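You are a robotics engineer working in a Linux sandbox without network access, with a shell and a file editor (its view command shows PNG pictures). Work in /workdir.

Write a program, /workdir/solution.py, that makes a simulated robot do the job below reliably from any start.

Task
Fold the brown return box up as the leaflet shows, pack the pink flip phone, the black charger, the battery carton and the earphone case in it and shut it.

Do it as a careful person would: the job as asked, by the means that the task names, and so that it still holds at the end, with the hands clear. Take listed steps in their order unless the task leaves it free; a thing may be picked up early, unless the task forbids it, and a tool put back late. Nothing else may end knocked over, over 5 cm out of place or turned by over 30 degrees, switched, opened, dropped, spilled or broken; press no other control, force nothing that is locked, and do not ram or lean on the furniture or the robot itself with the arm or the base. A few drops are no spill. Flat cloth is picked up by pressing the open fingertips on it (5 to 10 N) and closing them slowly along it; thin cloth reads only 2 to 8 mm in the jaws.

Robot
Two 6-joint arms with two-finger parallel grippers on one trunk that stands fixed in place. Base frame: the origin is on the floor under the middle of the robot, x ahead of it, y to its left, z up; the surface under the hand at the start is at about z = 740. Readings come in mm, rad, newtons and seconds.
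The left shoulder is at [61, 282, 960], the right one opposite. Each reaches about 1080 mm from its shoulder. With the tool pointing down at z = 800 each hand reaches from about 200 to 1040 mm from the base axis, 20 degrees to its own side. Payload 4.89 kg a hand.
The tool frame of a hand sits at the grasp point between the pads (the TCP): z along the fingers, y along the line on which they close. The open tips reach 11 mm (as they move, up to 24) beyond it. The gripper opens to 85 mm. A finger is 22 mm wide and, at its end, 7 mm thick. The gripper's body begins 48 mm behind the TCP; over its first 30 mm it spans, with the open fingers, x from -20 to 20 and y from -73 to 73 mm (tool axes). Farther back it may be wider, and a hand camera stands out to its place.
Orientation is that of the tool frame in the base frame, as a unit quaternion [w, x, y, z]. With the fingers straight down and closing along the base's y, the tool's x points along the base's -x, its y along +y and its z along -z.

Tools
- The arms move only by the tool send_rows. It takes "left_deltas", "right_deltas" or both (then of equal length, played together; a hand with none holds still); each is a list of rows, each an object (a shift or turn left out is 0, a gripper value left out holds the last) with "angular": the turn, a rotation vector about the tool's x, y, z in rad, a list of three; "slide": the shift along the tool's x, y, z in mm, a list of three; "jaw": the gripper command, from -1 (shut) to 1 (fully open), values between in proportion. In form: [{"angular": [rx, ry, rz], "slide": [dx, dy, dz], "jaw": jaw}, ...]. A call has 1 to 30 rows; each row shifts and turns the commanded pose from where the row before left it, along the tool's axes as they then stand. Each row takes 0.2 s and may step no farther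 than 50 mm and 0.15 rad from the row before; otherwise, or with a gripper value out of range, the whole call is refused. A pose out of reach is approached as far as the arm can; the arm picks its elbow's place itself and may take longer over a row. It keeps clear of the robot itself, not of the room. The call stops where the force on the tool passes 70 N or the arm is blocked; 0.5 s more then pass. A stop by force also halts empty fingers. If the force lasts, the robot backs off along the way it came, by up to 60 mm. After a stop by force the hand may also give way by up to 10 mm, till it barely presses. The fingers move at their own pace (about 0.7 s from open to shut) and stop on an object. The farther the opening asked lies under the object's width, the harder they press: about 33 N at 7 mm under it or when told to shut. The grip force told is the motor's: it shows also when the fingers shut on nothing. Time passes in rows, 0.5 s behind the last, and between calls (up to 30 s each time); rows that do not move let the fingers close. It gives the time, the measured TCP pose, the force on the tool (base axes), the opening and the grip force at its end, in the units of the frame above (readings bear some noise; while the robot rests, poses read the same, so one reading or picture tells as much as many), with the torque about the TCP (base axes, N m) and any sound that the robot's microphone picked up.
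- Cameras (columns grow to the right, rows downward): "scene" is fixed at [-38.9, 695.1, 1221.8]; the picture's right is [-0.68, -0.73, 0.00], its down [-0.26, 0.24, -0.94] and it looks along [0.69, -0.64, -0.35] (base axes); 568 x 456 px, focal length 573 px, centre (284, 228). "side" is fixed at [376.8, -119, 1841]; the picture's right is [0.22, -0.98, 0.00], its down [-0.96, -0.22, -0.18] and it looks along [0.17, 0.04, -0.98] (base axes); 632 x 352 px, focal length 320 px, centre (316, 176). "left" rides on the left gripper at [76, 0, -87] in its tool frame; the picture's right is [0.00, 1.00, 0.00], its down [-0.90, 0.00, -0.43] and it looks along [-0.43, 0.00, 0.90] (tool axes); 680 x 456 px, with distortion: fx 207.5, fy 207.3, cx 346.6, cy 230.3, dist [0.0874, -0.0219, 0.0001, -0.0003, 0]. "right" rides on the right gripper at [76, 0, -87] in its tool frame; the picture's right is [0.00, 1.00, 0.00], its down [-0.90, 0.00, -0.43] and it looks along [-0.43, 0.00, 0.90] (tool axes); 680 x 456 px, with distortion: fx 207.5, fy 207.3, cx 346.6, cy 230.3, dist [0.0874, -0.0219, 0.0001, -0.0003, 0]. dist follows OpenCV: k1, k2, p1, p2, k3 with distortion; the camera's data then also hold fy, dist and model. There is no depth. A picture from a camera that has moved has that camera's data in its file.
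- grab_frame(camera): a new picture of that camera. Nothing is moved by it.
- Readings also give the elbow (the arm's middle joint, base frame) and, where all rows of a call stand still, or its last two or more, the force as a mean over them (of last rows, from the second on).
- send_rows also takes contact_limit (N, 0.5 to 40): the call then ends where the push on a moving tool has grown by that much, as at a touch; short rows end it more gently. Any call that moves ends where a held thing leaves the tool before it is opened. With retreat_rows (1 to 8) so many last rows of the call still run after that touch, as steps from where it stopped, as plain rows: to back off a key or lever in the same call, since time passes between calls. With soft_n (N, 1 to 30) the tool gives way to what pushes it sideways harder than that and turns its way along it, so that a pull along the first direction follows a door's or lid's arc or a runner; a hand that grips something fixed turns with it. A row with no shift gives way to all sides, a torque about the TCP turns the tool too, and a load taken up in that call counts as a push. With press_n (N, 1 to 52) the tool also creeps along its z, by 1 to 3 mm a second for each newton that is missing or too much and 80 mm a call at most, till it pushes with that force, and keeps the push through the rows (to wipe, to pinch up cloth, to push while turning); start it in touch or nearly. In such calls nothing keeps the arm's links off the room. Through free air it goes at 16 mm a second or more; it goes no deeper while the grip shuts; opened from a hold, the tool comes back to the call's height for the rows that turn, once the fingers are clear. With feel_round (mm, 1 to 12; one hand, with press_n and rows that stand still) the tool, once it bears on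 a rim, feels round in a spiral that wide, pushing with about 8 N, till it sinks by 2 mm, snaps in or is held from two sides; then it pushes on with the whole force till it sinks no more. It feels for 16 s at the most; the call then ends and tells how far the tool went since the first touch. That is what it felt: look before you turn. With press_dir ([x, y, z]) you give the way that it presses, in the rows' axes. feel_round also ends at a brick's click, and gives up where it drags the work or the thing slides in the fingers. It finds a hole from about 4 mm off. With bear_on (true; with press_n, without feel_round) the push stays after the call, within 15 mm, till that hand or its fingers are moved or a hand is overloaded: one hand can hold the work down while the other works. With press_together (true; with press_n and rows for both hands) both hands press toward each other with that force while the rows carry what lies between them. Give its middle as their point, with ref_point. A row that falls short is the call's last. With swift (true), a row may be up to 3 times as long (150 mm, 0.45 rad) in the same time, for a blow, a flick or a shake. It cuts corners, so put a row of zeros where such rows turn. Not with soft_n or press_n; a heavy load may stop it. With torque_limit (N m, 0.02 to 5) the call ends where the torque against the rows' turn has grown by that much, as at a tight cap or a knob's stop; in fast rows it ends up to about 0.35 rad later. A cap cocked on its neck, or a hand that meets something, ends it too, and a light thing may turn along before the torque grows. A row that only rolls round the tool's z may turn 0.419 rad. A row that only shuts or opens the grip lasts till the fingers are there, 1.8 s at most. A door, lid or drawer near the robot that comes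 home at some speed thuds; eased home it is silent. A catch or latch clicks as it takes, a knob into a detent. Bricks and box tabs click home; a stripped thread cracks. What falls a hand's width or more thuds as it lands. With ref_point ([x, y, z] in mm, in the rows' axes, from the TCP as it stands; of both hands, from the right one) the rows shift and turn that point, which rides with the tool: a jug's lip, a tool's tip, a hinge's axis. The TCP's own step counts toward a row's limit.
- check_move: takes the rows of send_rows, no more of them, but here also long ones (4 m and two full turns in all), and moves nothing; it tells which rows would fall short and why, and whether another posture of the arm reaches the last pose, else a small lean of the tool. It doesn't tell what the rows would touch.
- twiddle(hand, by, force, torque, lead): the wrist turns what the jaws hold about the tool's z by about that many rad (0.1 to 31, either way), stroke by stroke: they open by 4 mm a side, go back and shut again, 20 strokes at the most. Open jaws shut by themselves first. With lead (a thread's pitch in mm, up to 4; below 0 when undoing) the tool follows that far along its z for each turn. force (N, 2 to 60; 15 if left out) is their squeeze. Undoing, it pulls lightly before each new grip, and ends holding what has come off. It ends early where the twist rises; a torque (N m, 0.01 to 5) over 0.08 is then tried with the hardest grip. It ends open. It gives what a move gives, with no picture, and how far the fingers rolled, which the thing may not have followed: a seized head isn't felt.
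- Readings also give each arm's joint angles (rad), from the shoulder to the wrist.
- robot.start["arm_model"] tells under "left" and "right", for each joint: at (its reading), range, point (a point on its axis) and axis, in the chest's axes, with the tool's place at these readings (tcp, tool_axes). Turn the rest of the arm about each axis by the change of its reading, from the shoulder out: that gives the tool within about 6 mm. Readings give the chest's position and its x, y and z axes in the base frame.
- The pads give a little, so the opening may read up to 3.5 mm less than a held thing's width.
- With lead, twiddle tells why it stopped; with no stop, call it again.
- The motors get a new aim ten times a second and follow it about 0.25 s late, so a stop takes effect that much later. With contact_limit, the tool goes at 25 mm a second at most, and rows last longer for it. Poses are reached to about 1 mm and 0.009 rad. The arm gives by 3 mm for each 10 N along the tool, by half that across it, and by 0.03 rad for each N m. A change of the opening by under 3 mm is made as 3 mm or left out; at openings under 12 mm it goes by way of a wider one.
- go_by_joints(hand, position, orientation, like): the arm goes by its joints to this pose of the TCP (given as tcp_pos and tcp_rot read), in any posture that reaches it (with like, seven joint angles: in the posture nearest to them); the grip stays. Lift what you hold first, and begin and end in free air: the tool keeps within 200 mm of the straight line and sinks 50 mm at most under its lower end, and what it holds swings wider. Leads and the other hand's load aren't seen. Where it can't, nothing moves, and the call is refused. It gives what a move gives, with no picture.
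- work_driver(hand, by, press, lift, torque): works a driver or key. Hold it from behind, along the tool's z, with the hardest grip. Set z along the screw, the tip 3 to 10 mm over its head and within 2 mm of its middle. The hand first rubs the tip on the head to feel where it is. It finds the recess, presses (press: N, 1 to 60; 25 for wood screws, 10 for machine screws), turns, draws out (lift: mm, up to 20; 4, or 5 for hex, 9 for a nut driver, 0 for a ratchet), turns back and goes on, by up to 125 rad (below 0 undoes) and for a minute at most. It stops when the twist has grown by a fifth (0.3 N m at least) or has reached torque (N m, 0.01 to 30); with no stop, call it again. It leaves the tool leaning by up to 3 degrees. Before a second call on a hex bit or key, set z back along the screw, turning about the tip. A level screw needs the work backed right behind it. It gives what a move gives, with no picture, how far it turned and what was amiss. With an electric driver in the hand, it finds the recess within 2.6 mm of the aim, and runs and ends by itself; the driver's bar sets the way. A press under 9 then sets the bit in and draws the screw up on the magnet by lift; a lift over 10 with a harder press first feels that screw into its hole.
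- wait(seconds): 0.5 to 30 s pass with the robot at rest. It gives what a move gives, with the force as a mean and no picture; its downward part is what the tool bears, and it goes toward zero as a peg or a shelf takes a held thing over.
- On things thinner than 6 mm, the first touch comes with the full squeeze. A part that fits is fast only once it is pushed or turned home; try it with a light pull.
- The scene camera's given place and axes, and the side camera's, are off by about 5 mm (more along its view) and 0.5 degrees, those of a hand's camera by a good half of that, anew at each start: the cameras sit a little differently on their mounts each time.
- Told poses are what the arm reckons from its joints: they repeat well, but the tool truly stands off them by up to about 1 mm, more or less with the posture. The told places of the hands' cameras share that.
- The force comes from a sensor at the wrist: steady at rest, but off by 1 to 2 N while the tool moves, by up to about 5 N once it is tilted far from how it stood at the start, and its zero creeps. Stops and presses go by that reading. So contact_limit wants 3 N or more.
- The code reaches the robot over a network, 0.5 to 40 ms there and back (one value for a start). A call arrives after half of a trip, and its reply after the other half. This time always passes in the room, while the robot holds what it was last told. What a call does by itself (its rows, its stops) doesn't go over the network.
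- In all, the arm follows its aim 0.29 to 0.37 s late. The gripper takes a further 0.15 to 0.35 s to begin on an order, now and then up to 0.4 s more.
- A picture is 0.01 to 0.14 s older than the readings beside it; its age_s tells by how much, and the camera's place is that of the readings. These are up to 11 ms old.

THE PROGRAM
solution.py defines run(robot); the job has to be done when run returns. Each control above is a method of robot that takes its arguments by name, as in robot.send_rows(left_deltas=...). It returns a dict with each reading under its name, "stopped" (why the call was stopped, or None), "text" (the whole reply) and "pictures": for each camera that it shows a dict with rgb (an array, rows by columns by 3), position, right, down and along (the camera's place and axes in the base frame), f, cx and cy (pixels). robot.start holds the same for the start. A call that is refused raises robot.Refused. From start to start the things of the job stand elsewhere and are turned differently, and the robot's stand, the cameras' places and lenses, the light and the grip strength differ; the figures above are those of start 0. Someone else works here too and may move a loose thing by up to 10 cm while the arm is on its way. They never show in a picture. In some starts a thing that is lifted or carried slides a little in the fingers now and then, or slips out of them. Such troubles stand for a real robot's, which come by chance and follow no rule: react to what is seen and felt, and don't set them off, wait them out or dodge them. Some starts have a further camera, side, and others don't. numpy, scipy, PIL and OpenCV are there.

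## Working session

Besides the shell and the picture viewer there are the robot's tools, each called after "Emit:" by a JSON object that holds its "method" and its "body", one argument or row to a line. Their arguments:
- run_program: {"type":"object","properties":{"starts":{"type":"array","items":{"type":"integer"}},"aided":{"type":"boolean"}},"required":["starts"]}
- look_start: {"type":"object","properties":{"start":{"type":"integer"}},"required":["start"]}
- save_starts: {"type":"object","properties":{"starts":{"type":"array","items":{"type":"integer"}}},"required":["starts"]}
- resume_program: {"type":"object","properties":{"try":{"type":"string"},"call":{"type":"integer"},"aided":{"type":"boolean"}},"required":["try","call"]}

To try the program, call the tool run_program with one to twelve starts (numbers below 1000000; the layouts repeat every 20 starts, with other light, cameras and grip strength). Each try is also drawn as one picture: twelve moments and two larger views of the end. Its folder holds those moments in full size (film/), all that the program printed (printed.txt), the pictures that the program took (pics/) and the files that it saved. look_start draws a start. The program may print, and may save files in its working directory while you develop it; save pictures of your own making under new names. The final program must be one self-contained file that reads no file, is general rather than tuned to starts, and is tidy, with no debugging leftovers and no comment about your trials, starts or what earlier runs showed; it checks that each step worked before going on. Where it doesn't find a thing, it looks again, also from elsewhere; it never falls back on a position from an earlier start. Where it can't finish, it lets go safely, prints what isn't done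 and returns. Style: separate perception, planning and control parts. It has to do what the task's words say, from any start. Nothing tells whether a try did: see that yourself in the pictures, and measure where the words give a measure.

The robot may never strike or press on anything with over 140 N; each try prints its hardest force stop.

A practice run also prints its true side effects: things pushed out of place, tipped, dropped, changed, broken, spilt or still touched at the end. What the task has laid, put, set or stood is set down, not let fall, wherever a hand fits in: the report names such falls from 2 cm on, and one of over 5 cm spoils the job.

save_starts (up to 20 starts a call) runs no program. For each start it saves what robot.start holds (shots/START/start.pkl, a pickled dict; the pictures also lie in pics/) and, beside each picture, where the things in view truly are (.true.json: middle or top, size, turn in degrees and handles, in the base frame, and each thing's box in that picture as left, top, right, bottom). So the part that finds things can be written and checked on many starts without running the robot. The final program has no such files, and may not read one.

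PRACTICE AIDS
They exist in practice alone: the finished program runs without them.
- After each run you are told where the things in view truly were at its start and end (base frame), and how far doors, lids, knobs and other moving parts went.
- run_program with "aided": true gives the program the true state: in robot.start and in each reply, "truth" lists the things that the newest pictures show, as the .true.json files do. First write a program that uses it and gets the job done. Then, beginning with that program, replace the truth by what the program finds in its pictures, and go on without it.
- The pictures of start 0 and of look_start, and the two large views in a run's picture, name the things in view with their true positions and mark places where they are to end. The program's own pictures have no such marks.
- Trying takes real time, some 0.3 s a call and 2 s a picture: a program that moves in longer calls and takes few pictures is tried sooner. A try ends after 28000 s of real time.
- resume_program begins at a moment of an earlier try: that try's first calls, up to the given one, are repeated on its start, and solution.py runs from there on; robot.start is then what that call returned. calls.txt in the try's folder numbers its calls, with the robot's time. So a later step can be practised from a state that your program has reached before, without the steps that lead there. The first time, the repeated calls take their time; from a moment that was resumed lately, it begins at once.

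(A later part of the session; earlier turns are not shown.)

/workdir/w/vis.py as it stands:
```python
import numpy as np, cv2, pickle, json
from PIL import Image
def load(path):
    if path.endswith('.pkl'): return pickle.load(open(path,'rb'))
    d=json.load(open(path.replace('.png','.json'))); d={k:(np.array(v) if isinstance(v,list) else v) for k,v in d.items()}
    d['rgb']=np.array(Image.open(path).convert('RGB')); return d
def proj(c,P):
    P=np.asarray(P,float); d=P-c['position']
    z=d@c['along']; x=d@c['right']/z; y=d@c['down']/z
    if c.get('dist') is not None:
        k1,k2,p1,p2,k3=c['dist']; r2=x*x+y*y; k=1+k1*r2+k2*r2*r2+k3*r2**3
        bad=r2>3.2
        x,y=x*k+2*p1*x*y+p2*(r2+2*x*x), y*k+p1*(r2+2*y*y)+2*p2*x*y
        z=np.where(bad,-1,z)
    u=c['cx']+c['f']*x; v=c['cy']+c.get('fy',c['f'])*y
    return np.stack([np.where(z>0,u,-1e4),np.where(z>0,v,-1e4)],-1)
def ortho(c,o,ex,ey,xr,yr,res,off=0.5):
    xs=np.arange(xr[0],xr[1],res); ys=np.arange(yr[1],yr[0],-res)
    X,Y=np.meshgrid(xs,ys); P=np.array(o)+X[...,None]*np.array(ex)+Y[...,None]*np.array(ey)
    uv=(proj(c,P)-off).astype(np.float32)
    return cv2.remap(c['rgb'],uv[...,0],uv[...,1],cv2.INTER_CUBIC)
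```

Emit:
{"method": "run_program", "body": {
  "starts": [8,19,14,36,41,47,52],
  "aided": true
}}

```text
start 8: the program ran to its end; ended at 51 s after 48 calls; force stops 0; side effects: none; picture: runs/030_start8/film.png
truly, at the start (base frame, mm): brown return box middle [541.0, 76.0, 741.0], turned -106.0 degrees; pink flip phone middle [443.0, 295.0, 749.0], turned 162.0 degrees; brown return box inside top [542.0, 76.0, 743.0], turned -106.0 degrees; black charger middle [745.0, 216.0, 751.0], turned 93.0 degrees; battery carton middle [403.0, -82.0, 748.0], turned 103.0 degrees; earphone case middle [555.0, -210.0, 750.0], turned -93.0 degrees; brown return box right back ear middle [594.0, -56.0, 741.0], turned to 0.0 degrees (shut 90.0, open 0.0); brown return box right lid wing middle [680.0, -70.0, 741.0], turned to 0.0 degrees (shut 90.0, open 0.0); leaflet middle [898.0, 349.0, 873.0], turned -91.0 degrees; brown return box right side middle [510.0, -33.0, 741.0], turned to 0.0 degrees (shut 90.0, open 0.0); brown return box back wall middle [625.0, 52.0, 741.0], turned to -0.0 degrees (shut 90.0, open 0.0); brown return box lid middle [705.0, 29.0, 741.0], turned to -0.0 degrees (shut 90.0, open 0.0); brown return box lid flap middle [781.0, 8.0, 741.0], turned to 0.0 degrees (shut 90.0, open 0.0); brown return box right front ear middle [423.0, -8.0, 741.0], turned to -0.0 degrees (shut 90.0, open 0.0); brown return box left side middle [571.0, 185.0, 741.0], turned to 0.0 degrees (shut 90.0, open 0.0); brown return box left back ear middle [656.0, 161.0, 741.0], turned to 0.0 degrees (shut 90.0, open 0.0)
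truly, at the end (base frame, mm): brown return box middle [523.0, 75.0, 742.0], turned -105.0 degrees; pink flip phone middle [443.0, 295.0, 749.0], turned 162.0 degrees; brown return box inside top [524.0, 75.0, 743.0], turned -105.0 degrees; black charger middle [745.0, 216.0, 751.0], turned 93.0 degrees; battery carton middle [403.0, -82.0, 748.0], turned 103.0 degrees; earphone case middle [555.0, -210.0, 750.0], turned -93.0 degrees; brown return box left side middle [551.0, 185.0, 742.0], turned to 0.0 degrees (shut 90.0, open 0.0); brown return box left front ear middle [464.0, 208.0, 742.0], turned to 0.0 degrees (shut 90.0, open 0.0); brown return box right side middle [494.0, -34.0, 742.0], turned to -0.0 degrees (shut 90.0, open 0.0); brown return box left back ear middle [636.0, 162.0, 742.0], turned to 0.0 degrees (shut 90.0, open 0.0); brown return box front wall middle [437.0, 98.0, 742.0], turned to 0.0 degrees (shut 90.0, open 0.0); brown return box wall top middle [413.0, 104.0, 742.0], turned to -0.0 degrees (shut 90.0, open 0.0); brown return box back wall middle [608.0, 53.0, 742.0], turned to -0.0 degrees (shut 90.0, open 0.0); brown return box right front ear middle [407.0, -11.0, 741.0], turned to 0.0 degrees (shut 90.0, open 0.0); brown return box right back ear middle [579.0, -56.0, 742.0], turned to 0.0 degrees (shut 90.0, open 0.0); brown return box inner wall middle [390.0, 110.0, 742.0], turned to -0.0 degrees (shut 90.0, open 0.0)
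truly, parts that move: brown return box right back ear turns from 90 (shut) to 0 (open) degrees: 0 at the start, 0 to 0 on the way, 0 at the end; brown return box right lid wing turns from 90 (shut) to 0 (open) degrees: 0 at the start, 0 to 0 on the way, 0 at the end; brown return box right side turns from 90 (shut) to 0 (open) degrees: 0 at the start, 0 to 0 on the way, -0 at the end; brown return box back wall turns from 90 (shut) to 0 (open) degrees: -0 at the start, -0 to -0 on the way, -0 at the end; brown return box lid turns from 90 (shut) to 0 (open) degrees: -0 at the start, -0 to -0 on the way, -0 at the end; brown return box lid flap turns from 90 (shut) to 0 (open) degrees: 0 at the start, 0 to 0 on the way, 0 at the end; brown return box right front ear turns from 90 (shut) to 0 (open) degrees: -0 at the start, -0 to -0 on the way, 0 at the end; brown return box left side turns from 90 (shut) to 0 (open) degrees: 0 at the start, 0 to 0 on the way, 0 at the end
-90 (-105.0, array([-18.,  -1., 742.])) [8. 1.] [3.  1.9 7.4] [ 0.4  0.7 -0.4]

start 19: the program ran to its end; ended at 52 s after 48 calls; force stops 0; side effects: none; picture: runs/030_start19/film.png
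truly, at the start (base frame, mm): brown return box middle [602.0, -9.0, 741.0], turned -100.0 degrees; pink flip phone middle [602.0, 296.0, 749.0], turned -145.0 degrees; brown return box inside top [603.0, -10.0, 743.0], turned -100.0 degrees; black charger middle [644.0, 172.0, 751.0], turned 97.0 degrees; battery carton middle [472.0, -194.0, 748.0], turned -139.0 degrees; earphone case middle [686.0, -248.0, 750.0], turned 37.0 degrees; brown return box right side middle [582.0, -121.0, 741.0], turned to 0.0 degrees (shut 90.0, open 0.0); brown return box right back ear middle [669.0, -135.0, 741.0], turned to 0.0 degrees (shut 90.0, open 0.0); brown return box left front ear middle [532.0, 117.0, 741.0], turned to -0.0 degrees (shut 90.0, open 0.0); brown return box right front ear middle [493.0, -105.0, 741.0], turned to -0.0 degrees (shut 90.0, open 0.0); brown return box right lid wing middle [756.0, -140.0, 741.0], turned to 0.0 degrees (shut 90.0, open 0.0); brown return box left side middle [621.0, 102.0, 741.0], turned to 0.0 degrees (shut 90.0, open 0.0); brown return box wall top middle [490.0, 10.0, 741.0], turned to -0.0 degrees (shut 90.0, open 0.0); brown return box inner wall middle [466.0, 14.0, 741.0], turned to 0.0 degrees (shut 90.0, open 0.0); brown return box front wall middle [515.0, 6.0, 741.0], turned to -0.0 degrees (shut 90.0, open 0.0); brown return box back wall middle [689.0, -24.0, 741.0], turned to -0.0 degrees (shut 90.0, open 0.0)
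truly, at the end (base frame, mm): brown return box middle [600.0, -9.0, 742.0], turned -97.0 degrees; pink flip phone middle [602.0, 296.0, 749.0], turned -145.0 degrees; brown return box inside top [602.0, -9.0, 743.0], turned -97.0 degrees; black charger middle [644.0, 172.0, 751.0], turned 97.0 degrees; battery carton middle [472.0, -194.0, 748.0], turned -139.0 degrees; earphone case middle [686.0, -248.0, 750.0], turned 37.0 degrees; brown return box left side middle [614.0, 103.0, 742.0], turned to 0.0 degrees (shut 90.0, open 0.0); brown return box right side middle [587.0, -121.0, 742.0], turned to 0.0 degrees (shut 90.0, open 0.0); brown return box right back ear middle [674.0, -131.0, 742.0], turned to 0.0 degrees (shut 90.0, open 0.0); brown return box left front ear middle [524.0, 114.0, 742.0], turned to 0.0 degrees (shut 90.0, open 0.0); brown return box left back ear middle [701.0, 93.0, 742.0], turned to 0.0 degrees (shut 90.0, open 0.0); brown return box back wall middle [688.0, -19.0, 742.0], turned to 0.0 degrees (shut 90.0, open 0.0); brown return box front wall middle [513.0, 1.0, 742.0], turned to 0.0 degrees (shut 90.0, open 0.0); brown return box right front ear middle [497.0, -111.0, 742.0], turned to 0.0 degrees (shut 90.0, open 0.0); brown return box wall top middle [488.0, 4.0, 742.0], turned to -0.0 degrees (shut 90.0, open 0.0); brown return box inner wall middle [464.0, 7.0, 742.0], turned to -0.0 degrees (shut 90.0, open 0.0)
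truly, parts that move: brown return box right side turns from 90 (shut) to 0 (open) degrees: 0 at the start, 0 to 0 on the way, 0 at the end; brown return box right back ear turns from 90 (shut) to 0 (open) degrees: 0 at the start, 0 to 0 on the way, 0 at the end; brown return box left front ear turns from 90 (shut) to 0 (open) degrees: -0 at the start, -0 to -0 on the way, 0 at the end; brown return box right front ear turns from 90 (shut) to 0 (open) degrees: -0 at the start, -0 to -0 on the way, 0 at the end; brown return box right lid wing turns from 90 (shut) to 0 (open) degrees: 0 at the start, 0 to 0 on the way, 0 at the end; brown return box left side turns from 90 (shut) to 0 (open) degrees: 0 at the start, 0 to 0 on the way, 0 at the end; brown return box wall top turns from 90 (shut) to 0 (open) degrees: -0 at the start, -0 to -0 on the way, -0 at the end; brown return box inner wall turns from 90 (shut) to 0 (open) degrees: 0 at the start, 0 to 0 on the way, -0 at the end
-90 (-97.0, array([ -2.,   0., 742.])) [8. 6.] [4.3 0.4 7.8] [-4.8 -0.8  8.3]

start 14: the program ran to its end; ended at 71 s after 60 calls; force stops 0; side effects: none; picture: runs/030_start14/film.png
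truly, at the start (base frame, mm): brown return box middle [597.0, 68.0, 741.0], turned 127.0 degrees; pink flip phone middle [603.0, 283.0, 749.0], turned -178.0 degrees; brown return box inside top [596.0, 67.0, 743.0], turned 127.0 degrees; black charger middle [830.0, 92.0, 751.0], turned 113.0 degrees; battery carton middle [618.0, -201.0, 748.0], turned 89.0 degrees; earphone case middle [858.0, -187.0, 750.0], turned -17.0 degrees; brown return box right front ear middle [602.0, 213.0, 741.0], turned to -0.0 degrees (shut 90.0, open 0.0); brown return box right side middle [530.0, 159.0, 741.0], turned to 0.0 degrees (shut 90.0, open 0.0); brown return box front wall middle [668.0, 121.0, 741.0], turned to -0.0 degrees (shut 90.0, open 0.0); brown return box wall top middle [688.0, 136.0, 741.0], turned to -0.0 degrees (shut 90.0, open 0.0); brown return box inner wall middle [708.0, 151.0, 741.0], turned to -0.0 degrees (shut 90.0, open 0.0); brown return box right back ear middle [460.0, 107.0, 741.0], turned to 0.0 degrees (shut 90.0, open 0.0); brown return box back wall middle [527.0, 16.0, 741.0], turned to -0.0 degrees (shut 90.0, open 0.0); brown return box left lid wing middle [519.0, -118.0, 741.0], turned to 0.0 degrees (shut 90.0, open 0.0); brown return box right lid wing middle [396.0, 47.0, 741.0], turned to 0.0 degrees (shut 90.0, open 0.0); brown return box left back ear middle [595.0, -74.0, 741.0], turned to 0.0 degrees (shut 90.0, open 0.0)
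truly, at the end (base frame, mm): brown return box middle [626.0, 80.0, 742.0], turned 162.0 degrees; pink flip phone middle [583.0, 296.0, 749.0], turned 160.0 degrees; brown return box inside top [625.0, 78.0, 743.0], turned 162.0 degrees; black charger middle [830.0, 92.0, 751.0], turned 113.0 degrees; battery carton middle [641.0, -213.0, 748.0], turned 74.0 degrees; earphone case middle [858.0, -187.0, 750.0], turned -17.0 degrees; brown return box back wall middle [599.0, -4.0, 742.0], turned to -0.0 degrees (shut 90.0, open 0.0); brown return box right side middle [518.0, 115.0, 742.0], turned to 0.0 degrees (shut 90.0, open 0.0); brown return box right front ear middle [546.0, 201.0, 742.0], turned to 0.1 degrees (shut 90.0, open 0.0); brown return box left back ear middle [706.0, -38.0, 742.0], turned to 0.1 degrees (shut 90.0, open 0.0); brown return box lid middle [573.0, -83.0, 742.0], turned to 0.0 degrees (shut 90.0, open 0.0); brown return box front wall middle [653.0, 164.0, 742.0], turned to 0.0 degrees (shut 90.0, open 0.0); brown return box wall top middle [661.0, 188.0, 742.0], turned to 0.0 degrees (shut 90.0, open 0.0); brown return box left lid wing middle [670.0, -117.0, 742.0], turned to 0.1 degrees (shut 90.0, open 0.0); brown return box left side middle [733.0, 45.0, 742.0], turned to 0.1 degrees (shut 90.0, open 0.0); brown return box inner wall middle [668.0, 211.0, 742.0], turned to -0.0 degrees (shut 90.0, open 0.0)
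truly, parts that move: brown return box right front ear turns from 90 (shut) to 0 (open) degrees: -0 at the start, -0 to 0.1 on the way, 0.1 at the end; brown return box right side turns from 90 (shut) to 0 (open) degrees: 0 at the start, 0 to 0.1 on the way, 0 at the end; brown return box front wall turns from 90 (shut) to 0 (open) degrees: -0 at the start, -0 to 0.1 on the way, 0 at the end; brown return box wall top turns from 90 (shut) to 0 (open) degrees: -0 at the start, -0 to -0 on the way, 0 at the end; brown return box inner wall turns from 90 (shut) to 0 (open) degrees: -0 at the start, -0 to -0 on the way, -0 at the end; brown return box right back ear turns from 90 (shut) to 0 (open) degrees: 0 at the start, 0 to 0.1 on the way, 0.1 at the end; brown return box back wall turns from 90 (shut) to 0 (open) degrees: -0 at the start, -0 to -0 on the way, -0 at the end; brown return box left lid wing turns from 90 (shut) to 0 (open) degrees: 0 at the start, 0 to 0.1 on the way, 0.1 at the end
175 (141.0, array([ 12.,   2., 742.])) [10.  8.] [5.  0.7 7.4] [-4.3 -1.   9. ]
222 (152.0, array([ 21.,   6., 742.])) [9. 9.] [4.7 0.1 7.8] [-5.7 -1.9 10. ]
270 (162.0, array([ 29.,  12., 742.])) [9. 9.] [4.6 1.6 7.2] [-5.  -2.2 10.2]

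start 36: the program ran to its end; ended at 53 s after 48 calls; force stops 0; side effects: none; picture: runs/030_start36/film.png
truly, at the start (base frame, mm): brown return box middle [612.0, 42.0, 741.0], turned -145.0 degrees; pink flip phone middle [463.0, 335.0, 749.0], turned -178.0 degrees; brown return box inside top [613.0, 41.0, 743.0], turned -145.0 degrees; black charger middle [632.0, 309.0, 751.0], turned -10.0 degrees; battery carton middle [420.0, -152.0, 748.0], turned 139.0 degrees; earphone case middle [528.0, -170.0, 750.0], turned -76.0 degrees; brown return box right lid wing middle [628.0, -159.0, 741.0], turned to 0.0 degrees (shut 90.0, open 0.0); brown return box right back ear middle [570.0, -94.0, 741.0], turned to 0.0 degrees (shut 90.0, open 0.0); brown return box lid flap middle [756.0, -162.0, 741.0], turned to 0.0 degrees (shut 90.0, open 0.0); brown return box lid middle [710.0, -98.0, 741.0], turned to -0.0 degrees (shut 90.0, open 0.0); brown return box left front ear middle [652.0, 181.0, 741.0], turned to -0.0 degrees (shut 90.0, open 0.0); brown return box back wall middle [663.0, -30.0, 741.0], turned to -0.0 degrees (shut 90.0, open 0.0); brown return box inner wall middle [533.0, 155.0, 741.0], turned to 0.0 degrees (shut 90.0, open 0.0); brown return box wall top middle [547.0, 135.0, 741.0], turned to -0.0 degrees (shut 90.0, open 0.0); leaflet middle [929.0, 289.0, 873.0], turned -86.0 degrees; brown return box front wall middle [561.0, 115.0, 741.0], turned to -0.0 degrees (shut 90.0, open 0.0)
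truly, at the end (base frame, mm): brown return box middle [616.0, 45.0, 742.0], turned -125.0 degrees; pink flip phone middle [463.0, 335.0, 749.0], turned -178.0 degrees; brown return box inside top [617.0, 44.0, 743.0], turned -125.0 degrees; black charger middle [632.0, 309.0, 751.0], turned -10.0 degrees; battery carton middle [420.0, -152.0, 748.0], turned 139.0 degrees; earphone case middle [528.0, -170.0, 750.0], turned -76.0 degrees; brown return box front wall middle [544.0, 95.0, 741.0], turned to -0.0 degrees (shut 90.0, open 0.0); brown return box back wall middle [688.0, -6.0, 741.0], turned to -0.0 degrees (shut 90.0, open 0.0); brown return box wall top middle [523.0, 110.0, 742.0], turned to 0.0 degrees (shut 90.0, open 0.0); brown return box inner wall middle [503.0, 124.0, 742.0], turned to 0.0 degrees (shut 90.0, open 0.0); brown return box right back ear middle [623.0, -98.0, 742.0], turned to 0.0 degrees (shut 90.0, open 0.0); brown return box left front ear middle [607.0, 189.0, 742.0], turned to 0.0 degrees (shut 90.0, open 0.0); brown return box right side middle [551.0, -48.0, 742.0], turned to 0.1 degrees (shut 90.0, open 0.0); brown return box lid middle [756.0, -53.0, 741.0], turned to 0.0 degrees (shut 90.0, open 0.0); brown return box left side middle [681.0, 137.0, 742.0], turned to 0.0 degrees (shut 90.0, open 0.0); brown return box right lid wing middle [700.0, -139.0, 742.0], turned to 0.0 degrees (shut 90.0, open 0.0)
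truly, parts that move: brown return box right lid wing turns from 90 (shut) to 0 (open) degrees: 0 at the start, 0 to 0 on the way, 0 at the end; brown return box right back ear turns from 90 (shut) to 0 (open) degrees: 0 at the start, 0 to 0 on the way, 0 at the end; brown return box lid flap turns from 90 (shut) to 0 (open) degrees: 0 at the start, 0 to 0 on the way, 0 at the end; brown return box lid turns from 90 (shut) to 0 (open) degrees: -0 at the start, -0 to -0 on the way, 0 at the end; brown return box left front ear turns from 90 (shut) to 0 (open) degrees: -0 at the start, -0 to -0 on the way, 0 at the end; brown return box back wall turns from 90 (shut) to 0 (open) degrees: -0 at the start, -0 to -0 on the way, -0 at the end; brown return box inner wall turns from 90 (shut) to 0 (open) degrees: 0 at the start, 0 to 0 on the way, 0 at the end; brown return box wall top turns from 90 (shut) to 0 (open) degrees: -0 at the start, -0 to -0 on the way, 0 at the end
-90 (-125.0, array([  4.,   3., 742.])) [10.  9.] [4.8 1.7 8.8] [-5.2 -2.9 10.3]

start 41: the program ran to its end; ended at 56 s after 48 calls; force stops 0; side effects: none; picture: runs/030_start41/film.png
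truly, at the start (base frame, mm): brown return box middle [549.0, 109.0, 741.0], turned -122.0 degrees; pink flip phone middle [424.0, 374.0, 749.0], turned 105.0 degrees; brown return box inside top [551.0, 108.0, 743.0], turned -122.0 degrees; black charger middle [706.0, 249.0, 751.0], turned 33.0 degrees; battery carton middle [513.0, -171.0, 748.0], turned 10.0 degrees; earphone case middle [651.0, -158.0, 750.0], turned 99.0 degrees; brown return box right back ear middle [564.0, -34.0, 741.0], turned to 0.0 degrees (shut 90.0, open 0.0); brown return box left front ear middle [532.0, 252.0, 741.0], turned to -0.0 degrees (shut 90.0, open 0.0); brown return box right lid wing middle [642.0, -71.0, 741.0], turned to 0.0 degrees (shut 90.0, open 0.0); brown return box right side middle [489.0, 13.0, 741.0], turned to 0.0 degrees (shut 90.0, open 0.0); brown return box left side middle [609.0, 205.0, 741.0], turned to 0.0 degrees (shut 90.0, open 0.0); brown return box inner wall middle [432.0, 181.0, 741.0], turned to 0.0 degrees (shut 90.0, open 0.0); brown return box wall top middle [453.0, 169.0, 741.0], turned to -0.0 degrees (shut 90.0, open 0.0); brown return box front wall middle [474.0, 155.0, 741.0], turned to -0.0 degrees (shut 90.0, open 0.0); brown return box back wall middle [624.0, 62.0, 741.0], turned to -0.0 degrees (shut 90.0, open 0.0); brown return box lid middle [694.0, 18.0, 741.0], turned to -0.0 degrees (shut 90.0, open 0.0)
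truly, at the end (base frame, mm): brown return box middle [559.0, 111.0, 742.0], turned -111.0 degrees; pink flip phone middle [424.0, 374.0, 749.0], turned 105.0 degrees; brown return box inside top [561.0, 110.0, 743.0], turned -111.0 degrees; black charger middle [706.0, 249.0, 751.0], turned 33.0 degrees; battery carton middle [513.0, -171.0, 748.0], turned 10.0 degrees; earphone case middle [651.0, -158.0, 750.0], turned 99.0 degrees; brown return box right side middle [519.0, 5.0, 742.0], turned to 0.1 degrees (shut 90.0, open 0.0); brown return box right back ear middle [601.0, -26.0, 742.0], turned to 0.1 degrees (shut 90.0, open 0.0); brown return box left front ear middle [515.0, 248.0, 742.0], turned to 0.0 degrees (shut 90.0, open 0.0); brown return box front wall middle [476.0, 142.0, 742.0], turned to 0.0 degrees (shut 90.0, open 0.0); brown return box left side middle [599.0, 217.0, 742.0], turned to 0.1 degrees (shut 90.0, open 0.0); brown return box wall top middle [453.0, 151.0, 742.0], turned to -0.0 degrees (shut 90.0, open 0.0); brown return box back wall middle [642.0, 80.0, 742.0], turned to 0.0 degrees (shut 90.0, open 0.0); brown return box inner wall middle [430.0, 160.0, 742.0], turned to -0.0 degrees (shut 90.0, open 0.0); brown return box right lid wing middle [685.0, -47.0, 742.0], turned to 0.0 degrees (shut 90.0, open 0.0); brown return box right front ear middle [434.0, 37.0, 742.0], turned to 0.0 degrees (shut 90.0, open 0.0)
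truly, parts that move: brown return box right back ear turns from 90 (shut) to 0 (open) degrees: 0 at the start, 0 to 0.1 on the way, 0.1 at the end; brown return box left front ear turns from 90 (shut) to 0 (open) degrees: -0 at the start, -0 to -0 on the way, 0 at the end; brown return box right lid wing turns from 90 (shut) to 0 (open) degrees: 0 at the start, 0 to 0 on the way, 0 at the end; brown return box right side turns from 90 (shut) to 0 (open) degrees: 0 at the start, 0 to 0.1 on the way, 0.1 at the end; brown return box left side turns from 90 (shut) to 0 (open) degrees: 0 at the start, 0 to 0.1 on the way, 0.1 at the end; brown return box inner wall turns from 90 (shut) to 0 (open) degrees: 0 at the start, 0 to 0 on the way, -0 at the end; brown return box wall top turns from 90 (shut) to 0 (open) degrees: -0 at the start, -0 to -0 on the way, -0 at the end; brown return box front wall turns from 90 (shut) to 0 (open) degrees: -0 at the start, -0 to -0 on the way, 0 at the end
-90 (-111.0, array([ 10.,   2., 742.])) [ 9. 12.] [4.  0.9 8.6] [-5.9 -1.7 12.5]

start 47: the program ran to its end; ended at 51 s after 48 calls; force stops 0; side effects: none; picture: runs/030_start47/film.png
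truly, at the start (base frame, mm): brown return box middle [483.0, 20.0, 741.0], turned -103.0 degrees; pink flip phone middle [528.0, 238.0, 749.0], turned -12.0 degrees; brown return box inside top [484.0, 20.0, 743.0], turned -103.0 degrees; black charger middle [732.0, 280.0, 751.0], turned 31.0 degrees; battery carton middle [540.0, -180.0, 748.0], turned -65.0 degrees; earphone case middle [557.0, -273.0, 750.0], turned 143.0 degrees; brown return box right back ear middle [542.0, -110.0, 741.0], turned to 0.0 degrees (shut 90.0, open 0.0); brown return box right lid wing middle [629.0, -120.0, 741.0], turned to 0.0 degrees (shut 90.0, open 0.0); brown return box right side middle [457.0, -90.0, 741.0], turned to 0.0 degrees (shut 90.0, open 0.0); brown return box left back ear middle [594.0, 110.0, 741.0], turned to 0.0 degrees (shut 90.0, open 0.0); brown return box back wall middle [569.0, 0.0, 741.0], turned to -0.0 degrees (shut 90.0, open 0.0); brown return box left side middle [509.0, 130.0, 741.0], turned to 0.0 degrees (shut 90.0, open 0.0); brown return box right front ear middle [369.0, -69.0, 741.0], turned to -0.0 degrees (shut 90.0, open 0.0); brown return box lid middle [650.0, -19.0, 741.0], turned to -0.0 degrees (shut 90.0, open 0.0); brown return box left lid wing middle [676.0, 81.0, 741.0], turned to 0.0 degrees (shut 90.0, open 0.0); leaflet middle [894.0, 301.0, 873.0], turned -90.0 degrees
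truly, at the end (base frame, mm): brown return box middle [481.0, 21.0, 742.0], turned -98.0 degrees; pink flip phone middle [528.0, 238.0, 749.0], turned -12.0 degrees; brown return box inside top [483.0, 20.0, 743.0], turned -98.0 degrees; black charger middle [732.0, 280.0, 751.0], turned 31.0 degrees; battery carton middle [540.0, -180.0, 748.0], turned -65.0 degrees; earphone case middle [557.0, -273.0, 750.0], turned 143.0 degrees; brown return box left side middle [497.0, 133.0, 742.0], turned to 0.0 degrees (shut 90.0, open 0.0); brown return box right side middle [466.0, -92.0, 742.0], turned to 0.0 degrees (shut 90.0, open 0.0); brown return box right back ear middle [553.0, -103.0, 742.0], turned to 0.0 degrees (shut 90.0, open 0.0); brown return box left front ear middle [408.0, 145.0, 742.0], turned to 0.0 degrees (shut 90.0, open 0.0); brown return box front wall middle [394.0, 33.0, 742.0], turned to 0.0 degrees (shut 90.0, open 0.0); brown return box back wall middle [569.0, 8.0, 742.0], turned to -0.0 degrees (shut 90.0, open 0.0); brown return box left back ear middle [584.0, 120.0, 742.0], turned to 0.0 degrees (shut 90.0, open 0.0); brown return box right front ear middle [376.0, -79.0, 742.0], turned to 0.0 degrees (shut 90.0, open 0.0); brown return box wall top middle [369.0, 36.0, 742.0], turned to -0.0 degrees (shut 90.0, open 0.0); brown return box inner wall middle [345.0, 40.0, 742.0], turned to -0.0 degrees (shut 90.0, open 0.0)
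truly, parts that move: brown return box right back ear turns from 90 (shut) to 0 (open) degrees: 0 at the start, 0 to 0 on the way, 0 at the end; brown return box right lid wing turns from 90 (shut) to 0 (open) degrees: 0 at the start, 0 to 0 on the way, 0 at the end; brown return box right side turns from 90 (shut) to 0 (open) degrees: 0 at the start, 0 to 0 on the way, 0 at the end; brown return box left back ear turns from 90 (shut) to 0 (open) degrees: 0 at the start, 0 to 0 on the way, 0 at the end; brown return box back wall turns from 90 (shut) to 0 (open) degrees: -0 at the start, -0 to -0 on the way, -0 at the end; brown return box left side turns from 90 (shut) to 0 (open) degrees: 0 at the start, 0 to 0 on the way, 0 at the end; brown return box right front ear turns from 90 (shut) to 0 (open) degrees: -0 at the start, -0 to -0 on the way, 0 at the end; brown return box lid turns from 90 (shut) to 0 (open) degrees: -0 at the start, -0 to -0 on the way, -0 at the end
-90 (-98.0, array([ -2.,   1., 742.])) [13. 10.] [ 5.8  0.3 11.4] [-6.4 -0.5 11.9]

start 52: the program ran to its end; ended at 52 s after 48 calls; force stops 0; side effects: none; picture: runs/030_start52/film.png
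truly, at the start (base frame, mm): brown return box middle [596.0, 53.0, 741.0], turned -117.0 degrees; pink flip phone middle [462.0, 259.0, 749.0], turned 103.0 degrees; brown return box inside top [597.0, 52.0, 743.0], turned -117.0 degrees; black charger middle [639.0, 378.0, 751.0], turned -14.0 degrees; battery carton middle [508.0, -146.0, 748.0], turned -91.0 degrees; earphone case middle [440.0, -231.0, 750.0], turned -160.0 degrees; brown return box right lid wing middle [704.0, -118.0, 741.0], turned to 0.0 degrees (shut 90.0, open 0.0); brown return box right back ear middle [622.0, -88.0, 741.0], turned to 0.0 degrees (shut 90.0, open 0.0); brown return box left front ear middle [567.0, 195.0, 741.0], turned to -0.0 degrees (shut 90.0, open 0.0); brown return box lid middle [748.0, -25.0, 741.0], turned to -0.0 degrees (shut 90.0, open 0.0); brown return box right side middle [544.0, -48.0, 741.0], turned to 0.0 degrees (shut 90.0, open 0.0); brown return box left side middle [648.0, 153.0, 741.0], turned to 0.0 degrees (shut 90.0, open 0.0); brown return box lid flap middle [818.0, -61.0, 741.0], turned to 0.0 degrees (shut 90.0, open 0.0); brown return box back wall middle [674.0, 12.0, 741.0], turned to -0.0 degrees (shut 90.0, open 0.0); brown return box left back ear middle [725.0, 113.0, 741.0], turned to 0.0 degrees (shut 90.0, open 0.0); brown return box wall top middle [495.0, 104.0, 741.0], turned to -0.0 degrees (shut 90.0, open 0.0)
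truly, at the end (base frame, mm): brown return box middle [600.0, 54.0, 742.0], turned -107.0 degrees; pink flip phone middle [462.0, 259.0, 749.0], turned 103.0 degrees; brown return box inside top [602.0, 54.0, 743.0], turned -107.0 degrees; black charger middle [639.0, 378.0, 751.0], turned -14.0 degrees; battery carton middle [508.0, -146.0, 748.0], turned -91.0 degrees; earphone case middle [440.0, -231.0, 750.0], turned -160.0 degrees; brown return box right side middle [567.0, -54.0, 742.0], turned to 0.0 degrees (shut 90.0, open 0.0); brown return box left front ear middle [547.0, 188.0, 742.0], turned to 0.0 degrees (shut 90.0, open 0.0); brown return box right back ear middle [651.0, -79.0, 742.0], turned to 0.0 degrees (shut 90.0, open 0.0); brown return box left side middle [633.0, 162.0, 742.0], turned to 0.0 degrees (shut 90.0, open 0.0); brown return box front wall middle [516.0, 80.0, 742.0], turned to 0.0 degrees (shut 90.0, open 0.0); brown return box back wall middle [685.0, 28.0, 742.0], turned to -0.0 degrees (shut 90.0, open 0.0); brown return box wall top middle [492.0, 87.0, 742.0], turned to -0.0 degrees (shut 90.0, open 0.0); brown return box inner wall middle [469.0, 94.0, 742.0], turned to -0.0 degrees (shut 90.0, open 0.0); brown return box right front ear middle [481.0, -28.0, 742.0], turned to 0.0 degrees (shut 90.0, open 0.0); brown return box right lid wing middle [737.0, -95.0, 742.0], turned to 0.0 degrees (shut 90.0, open 0.0)
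truly, parts that move: brown return box right lid wing turns from 90 (shut) to 0 (open) degrees: 0 at the start, 0 to 0 on the way, 0 at the end; brown return box right back ear turns from 90 (shut) to 0 (open) degrees: 0 at the start, 0 to 0 on the way, 0 at the end; brown return box left front ear turns from 90 (shut) to 0 (open) degrees: -0 at the start, -0 to -0 on the way, 0 at the end; brown return box lid turns from 90 (shut) to 0 (open) degrees: -0 at the start, -0 to -0 on the way, -0 at the end; brown return box right side turns from 90 (shut) to 0 (open) degrees: 0 at the start, 0 to 0 on the way, 0 at the end; brown return box left side turns from 90 (shut) to 0 (open) degrees: 0 at the start, 0 to 0 on the way, 0 at the end; brown return box lid flap turns from 90 (shut) to 0 (open) degrees: 0 at the start, 0 to 0 on the way, 0 at the end; brown return box back wall turns from 90 (shut) to 0 (open) degrees: -0 at the start, -0 to -0 on the way, -0 at the end
-90 (-107.0, array([  4.,   1., 742.])) [10.  8.] [3.7 1.4 7.2] [-5.8 -1.   9.8]
```

```bash
cd /workdir; cat > w/t5.py <<'EOF'
import sys; sys.path.insert(0,'w')
from vis import *
np.set_printoptions(precision=1,suppress=True)
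for n in 'sr0 sr1 cr0 cr1 cr2 ibat0 ibat1 iear0 iear1'.split():
    c=load(f'runs/030_start8/{n}.pkl'); print(n,c['tcp'][0],c['tcp'][1][:,2]*100)
rows=[]
for s in (8,19,14,36):
    rows.append(np.hstack([cv2.resize(load(f'runs/030_start{s}/{n}.pkl')['rgb'],None,fx=0.6,fy=0.6,interpolation=cv2.INTER_AREA) for n in('sl0','sr1','cl0','cr1')]))
cv2.imwrite('w/a.png',np.vstack(rows)[...,::-1])
EOF
python3 w/t5.py
```

```text
sr0 [ 470.4 -200.  1049.4] [   0.    0. -100.]
sr1 [ 699.8 -199.4 1050.5] [  -0.2    0.  -100. ]
cr0 [540.8  75.9 899.3] [   0.    0. -100.]
cr1 [590.6  66.9 879.3] [  -0.1    0.4 -100. ]
cr2 [583.2  81.1 919. ] [   0.1   -0.4 -100. ]
ibat0 [595.7  73.5 910.6] [   0.6   -0.9 -100. ]
ibat1 [640.5  96.  850.3] [   0.2   -1.  -100. ]
iear0 [401.  115.9 908.9] [   1.    -0.8 -100. ]
iear1 [446.5 138.2 848.9] [   0.2   -1.  -100. ]
```

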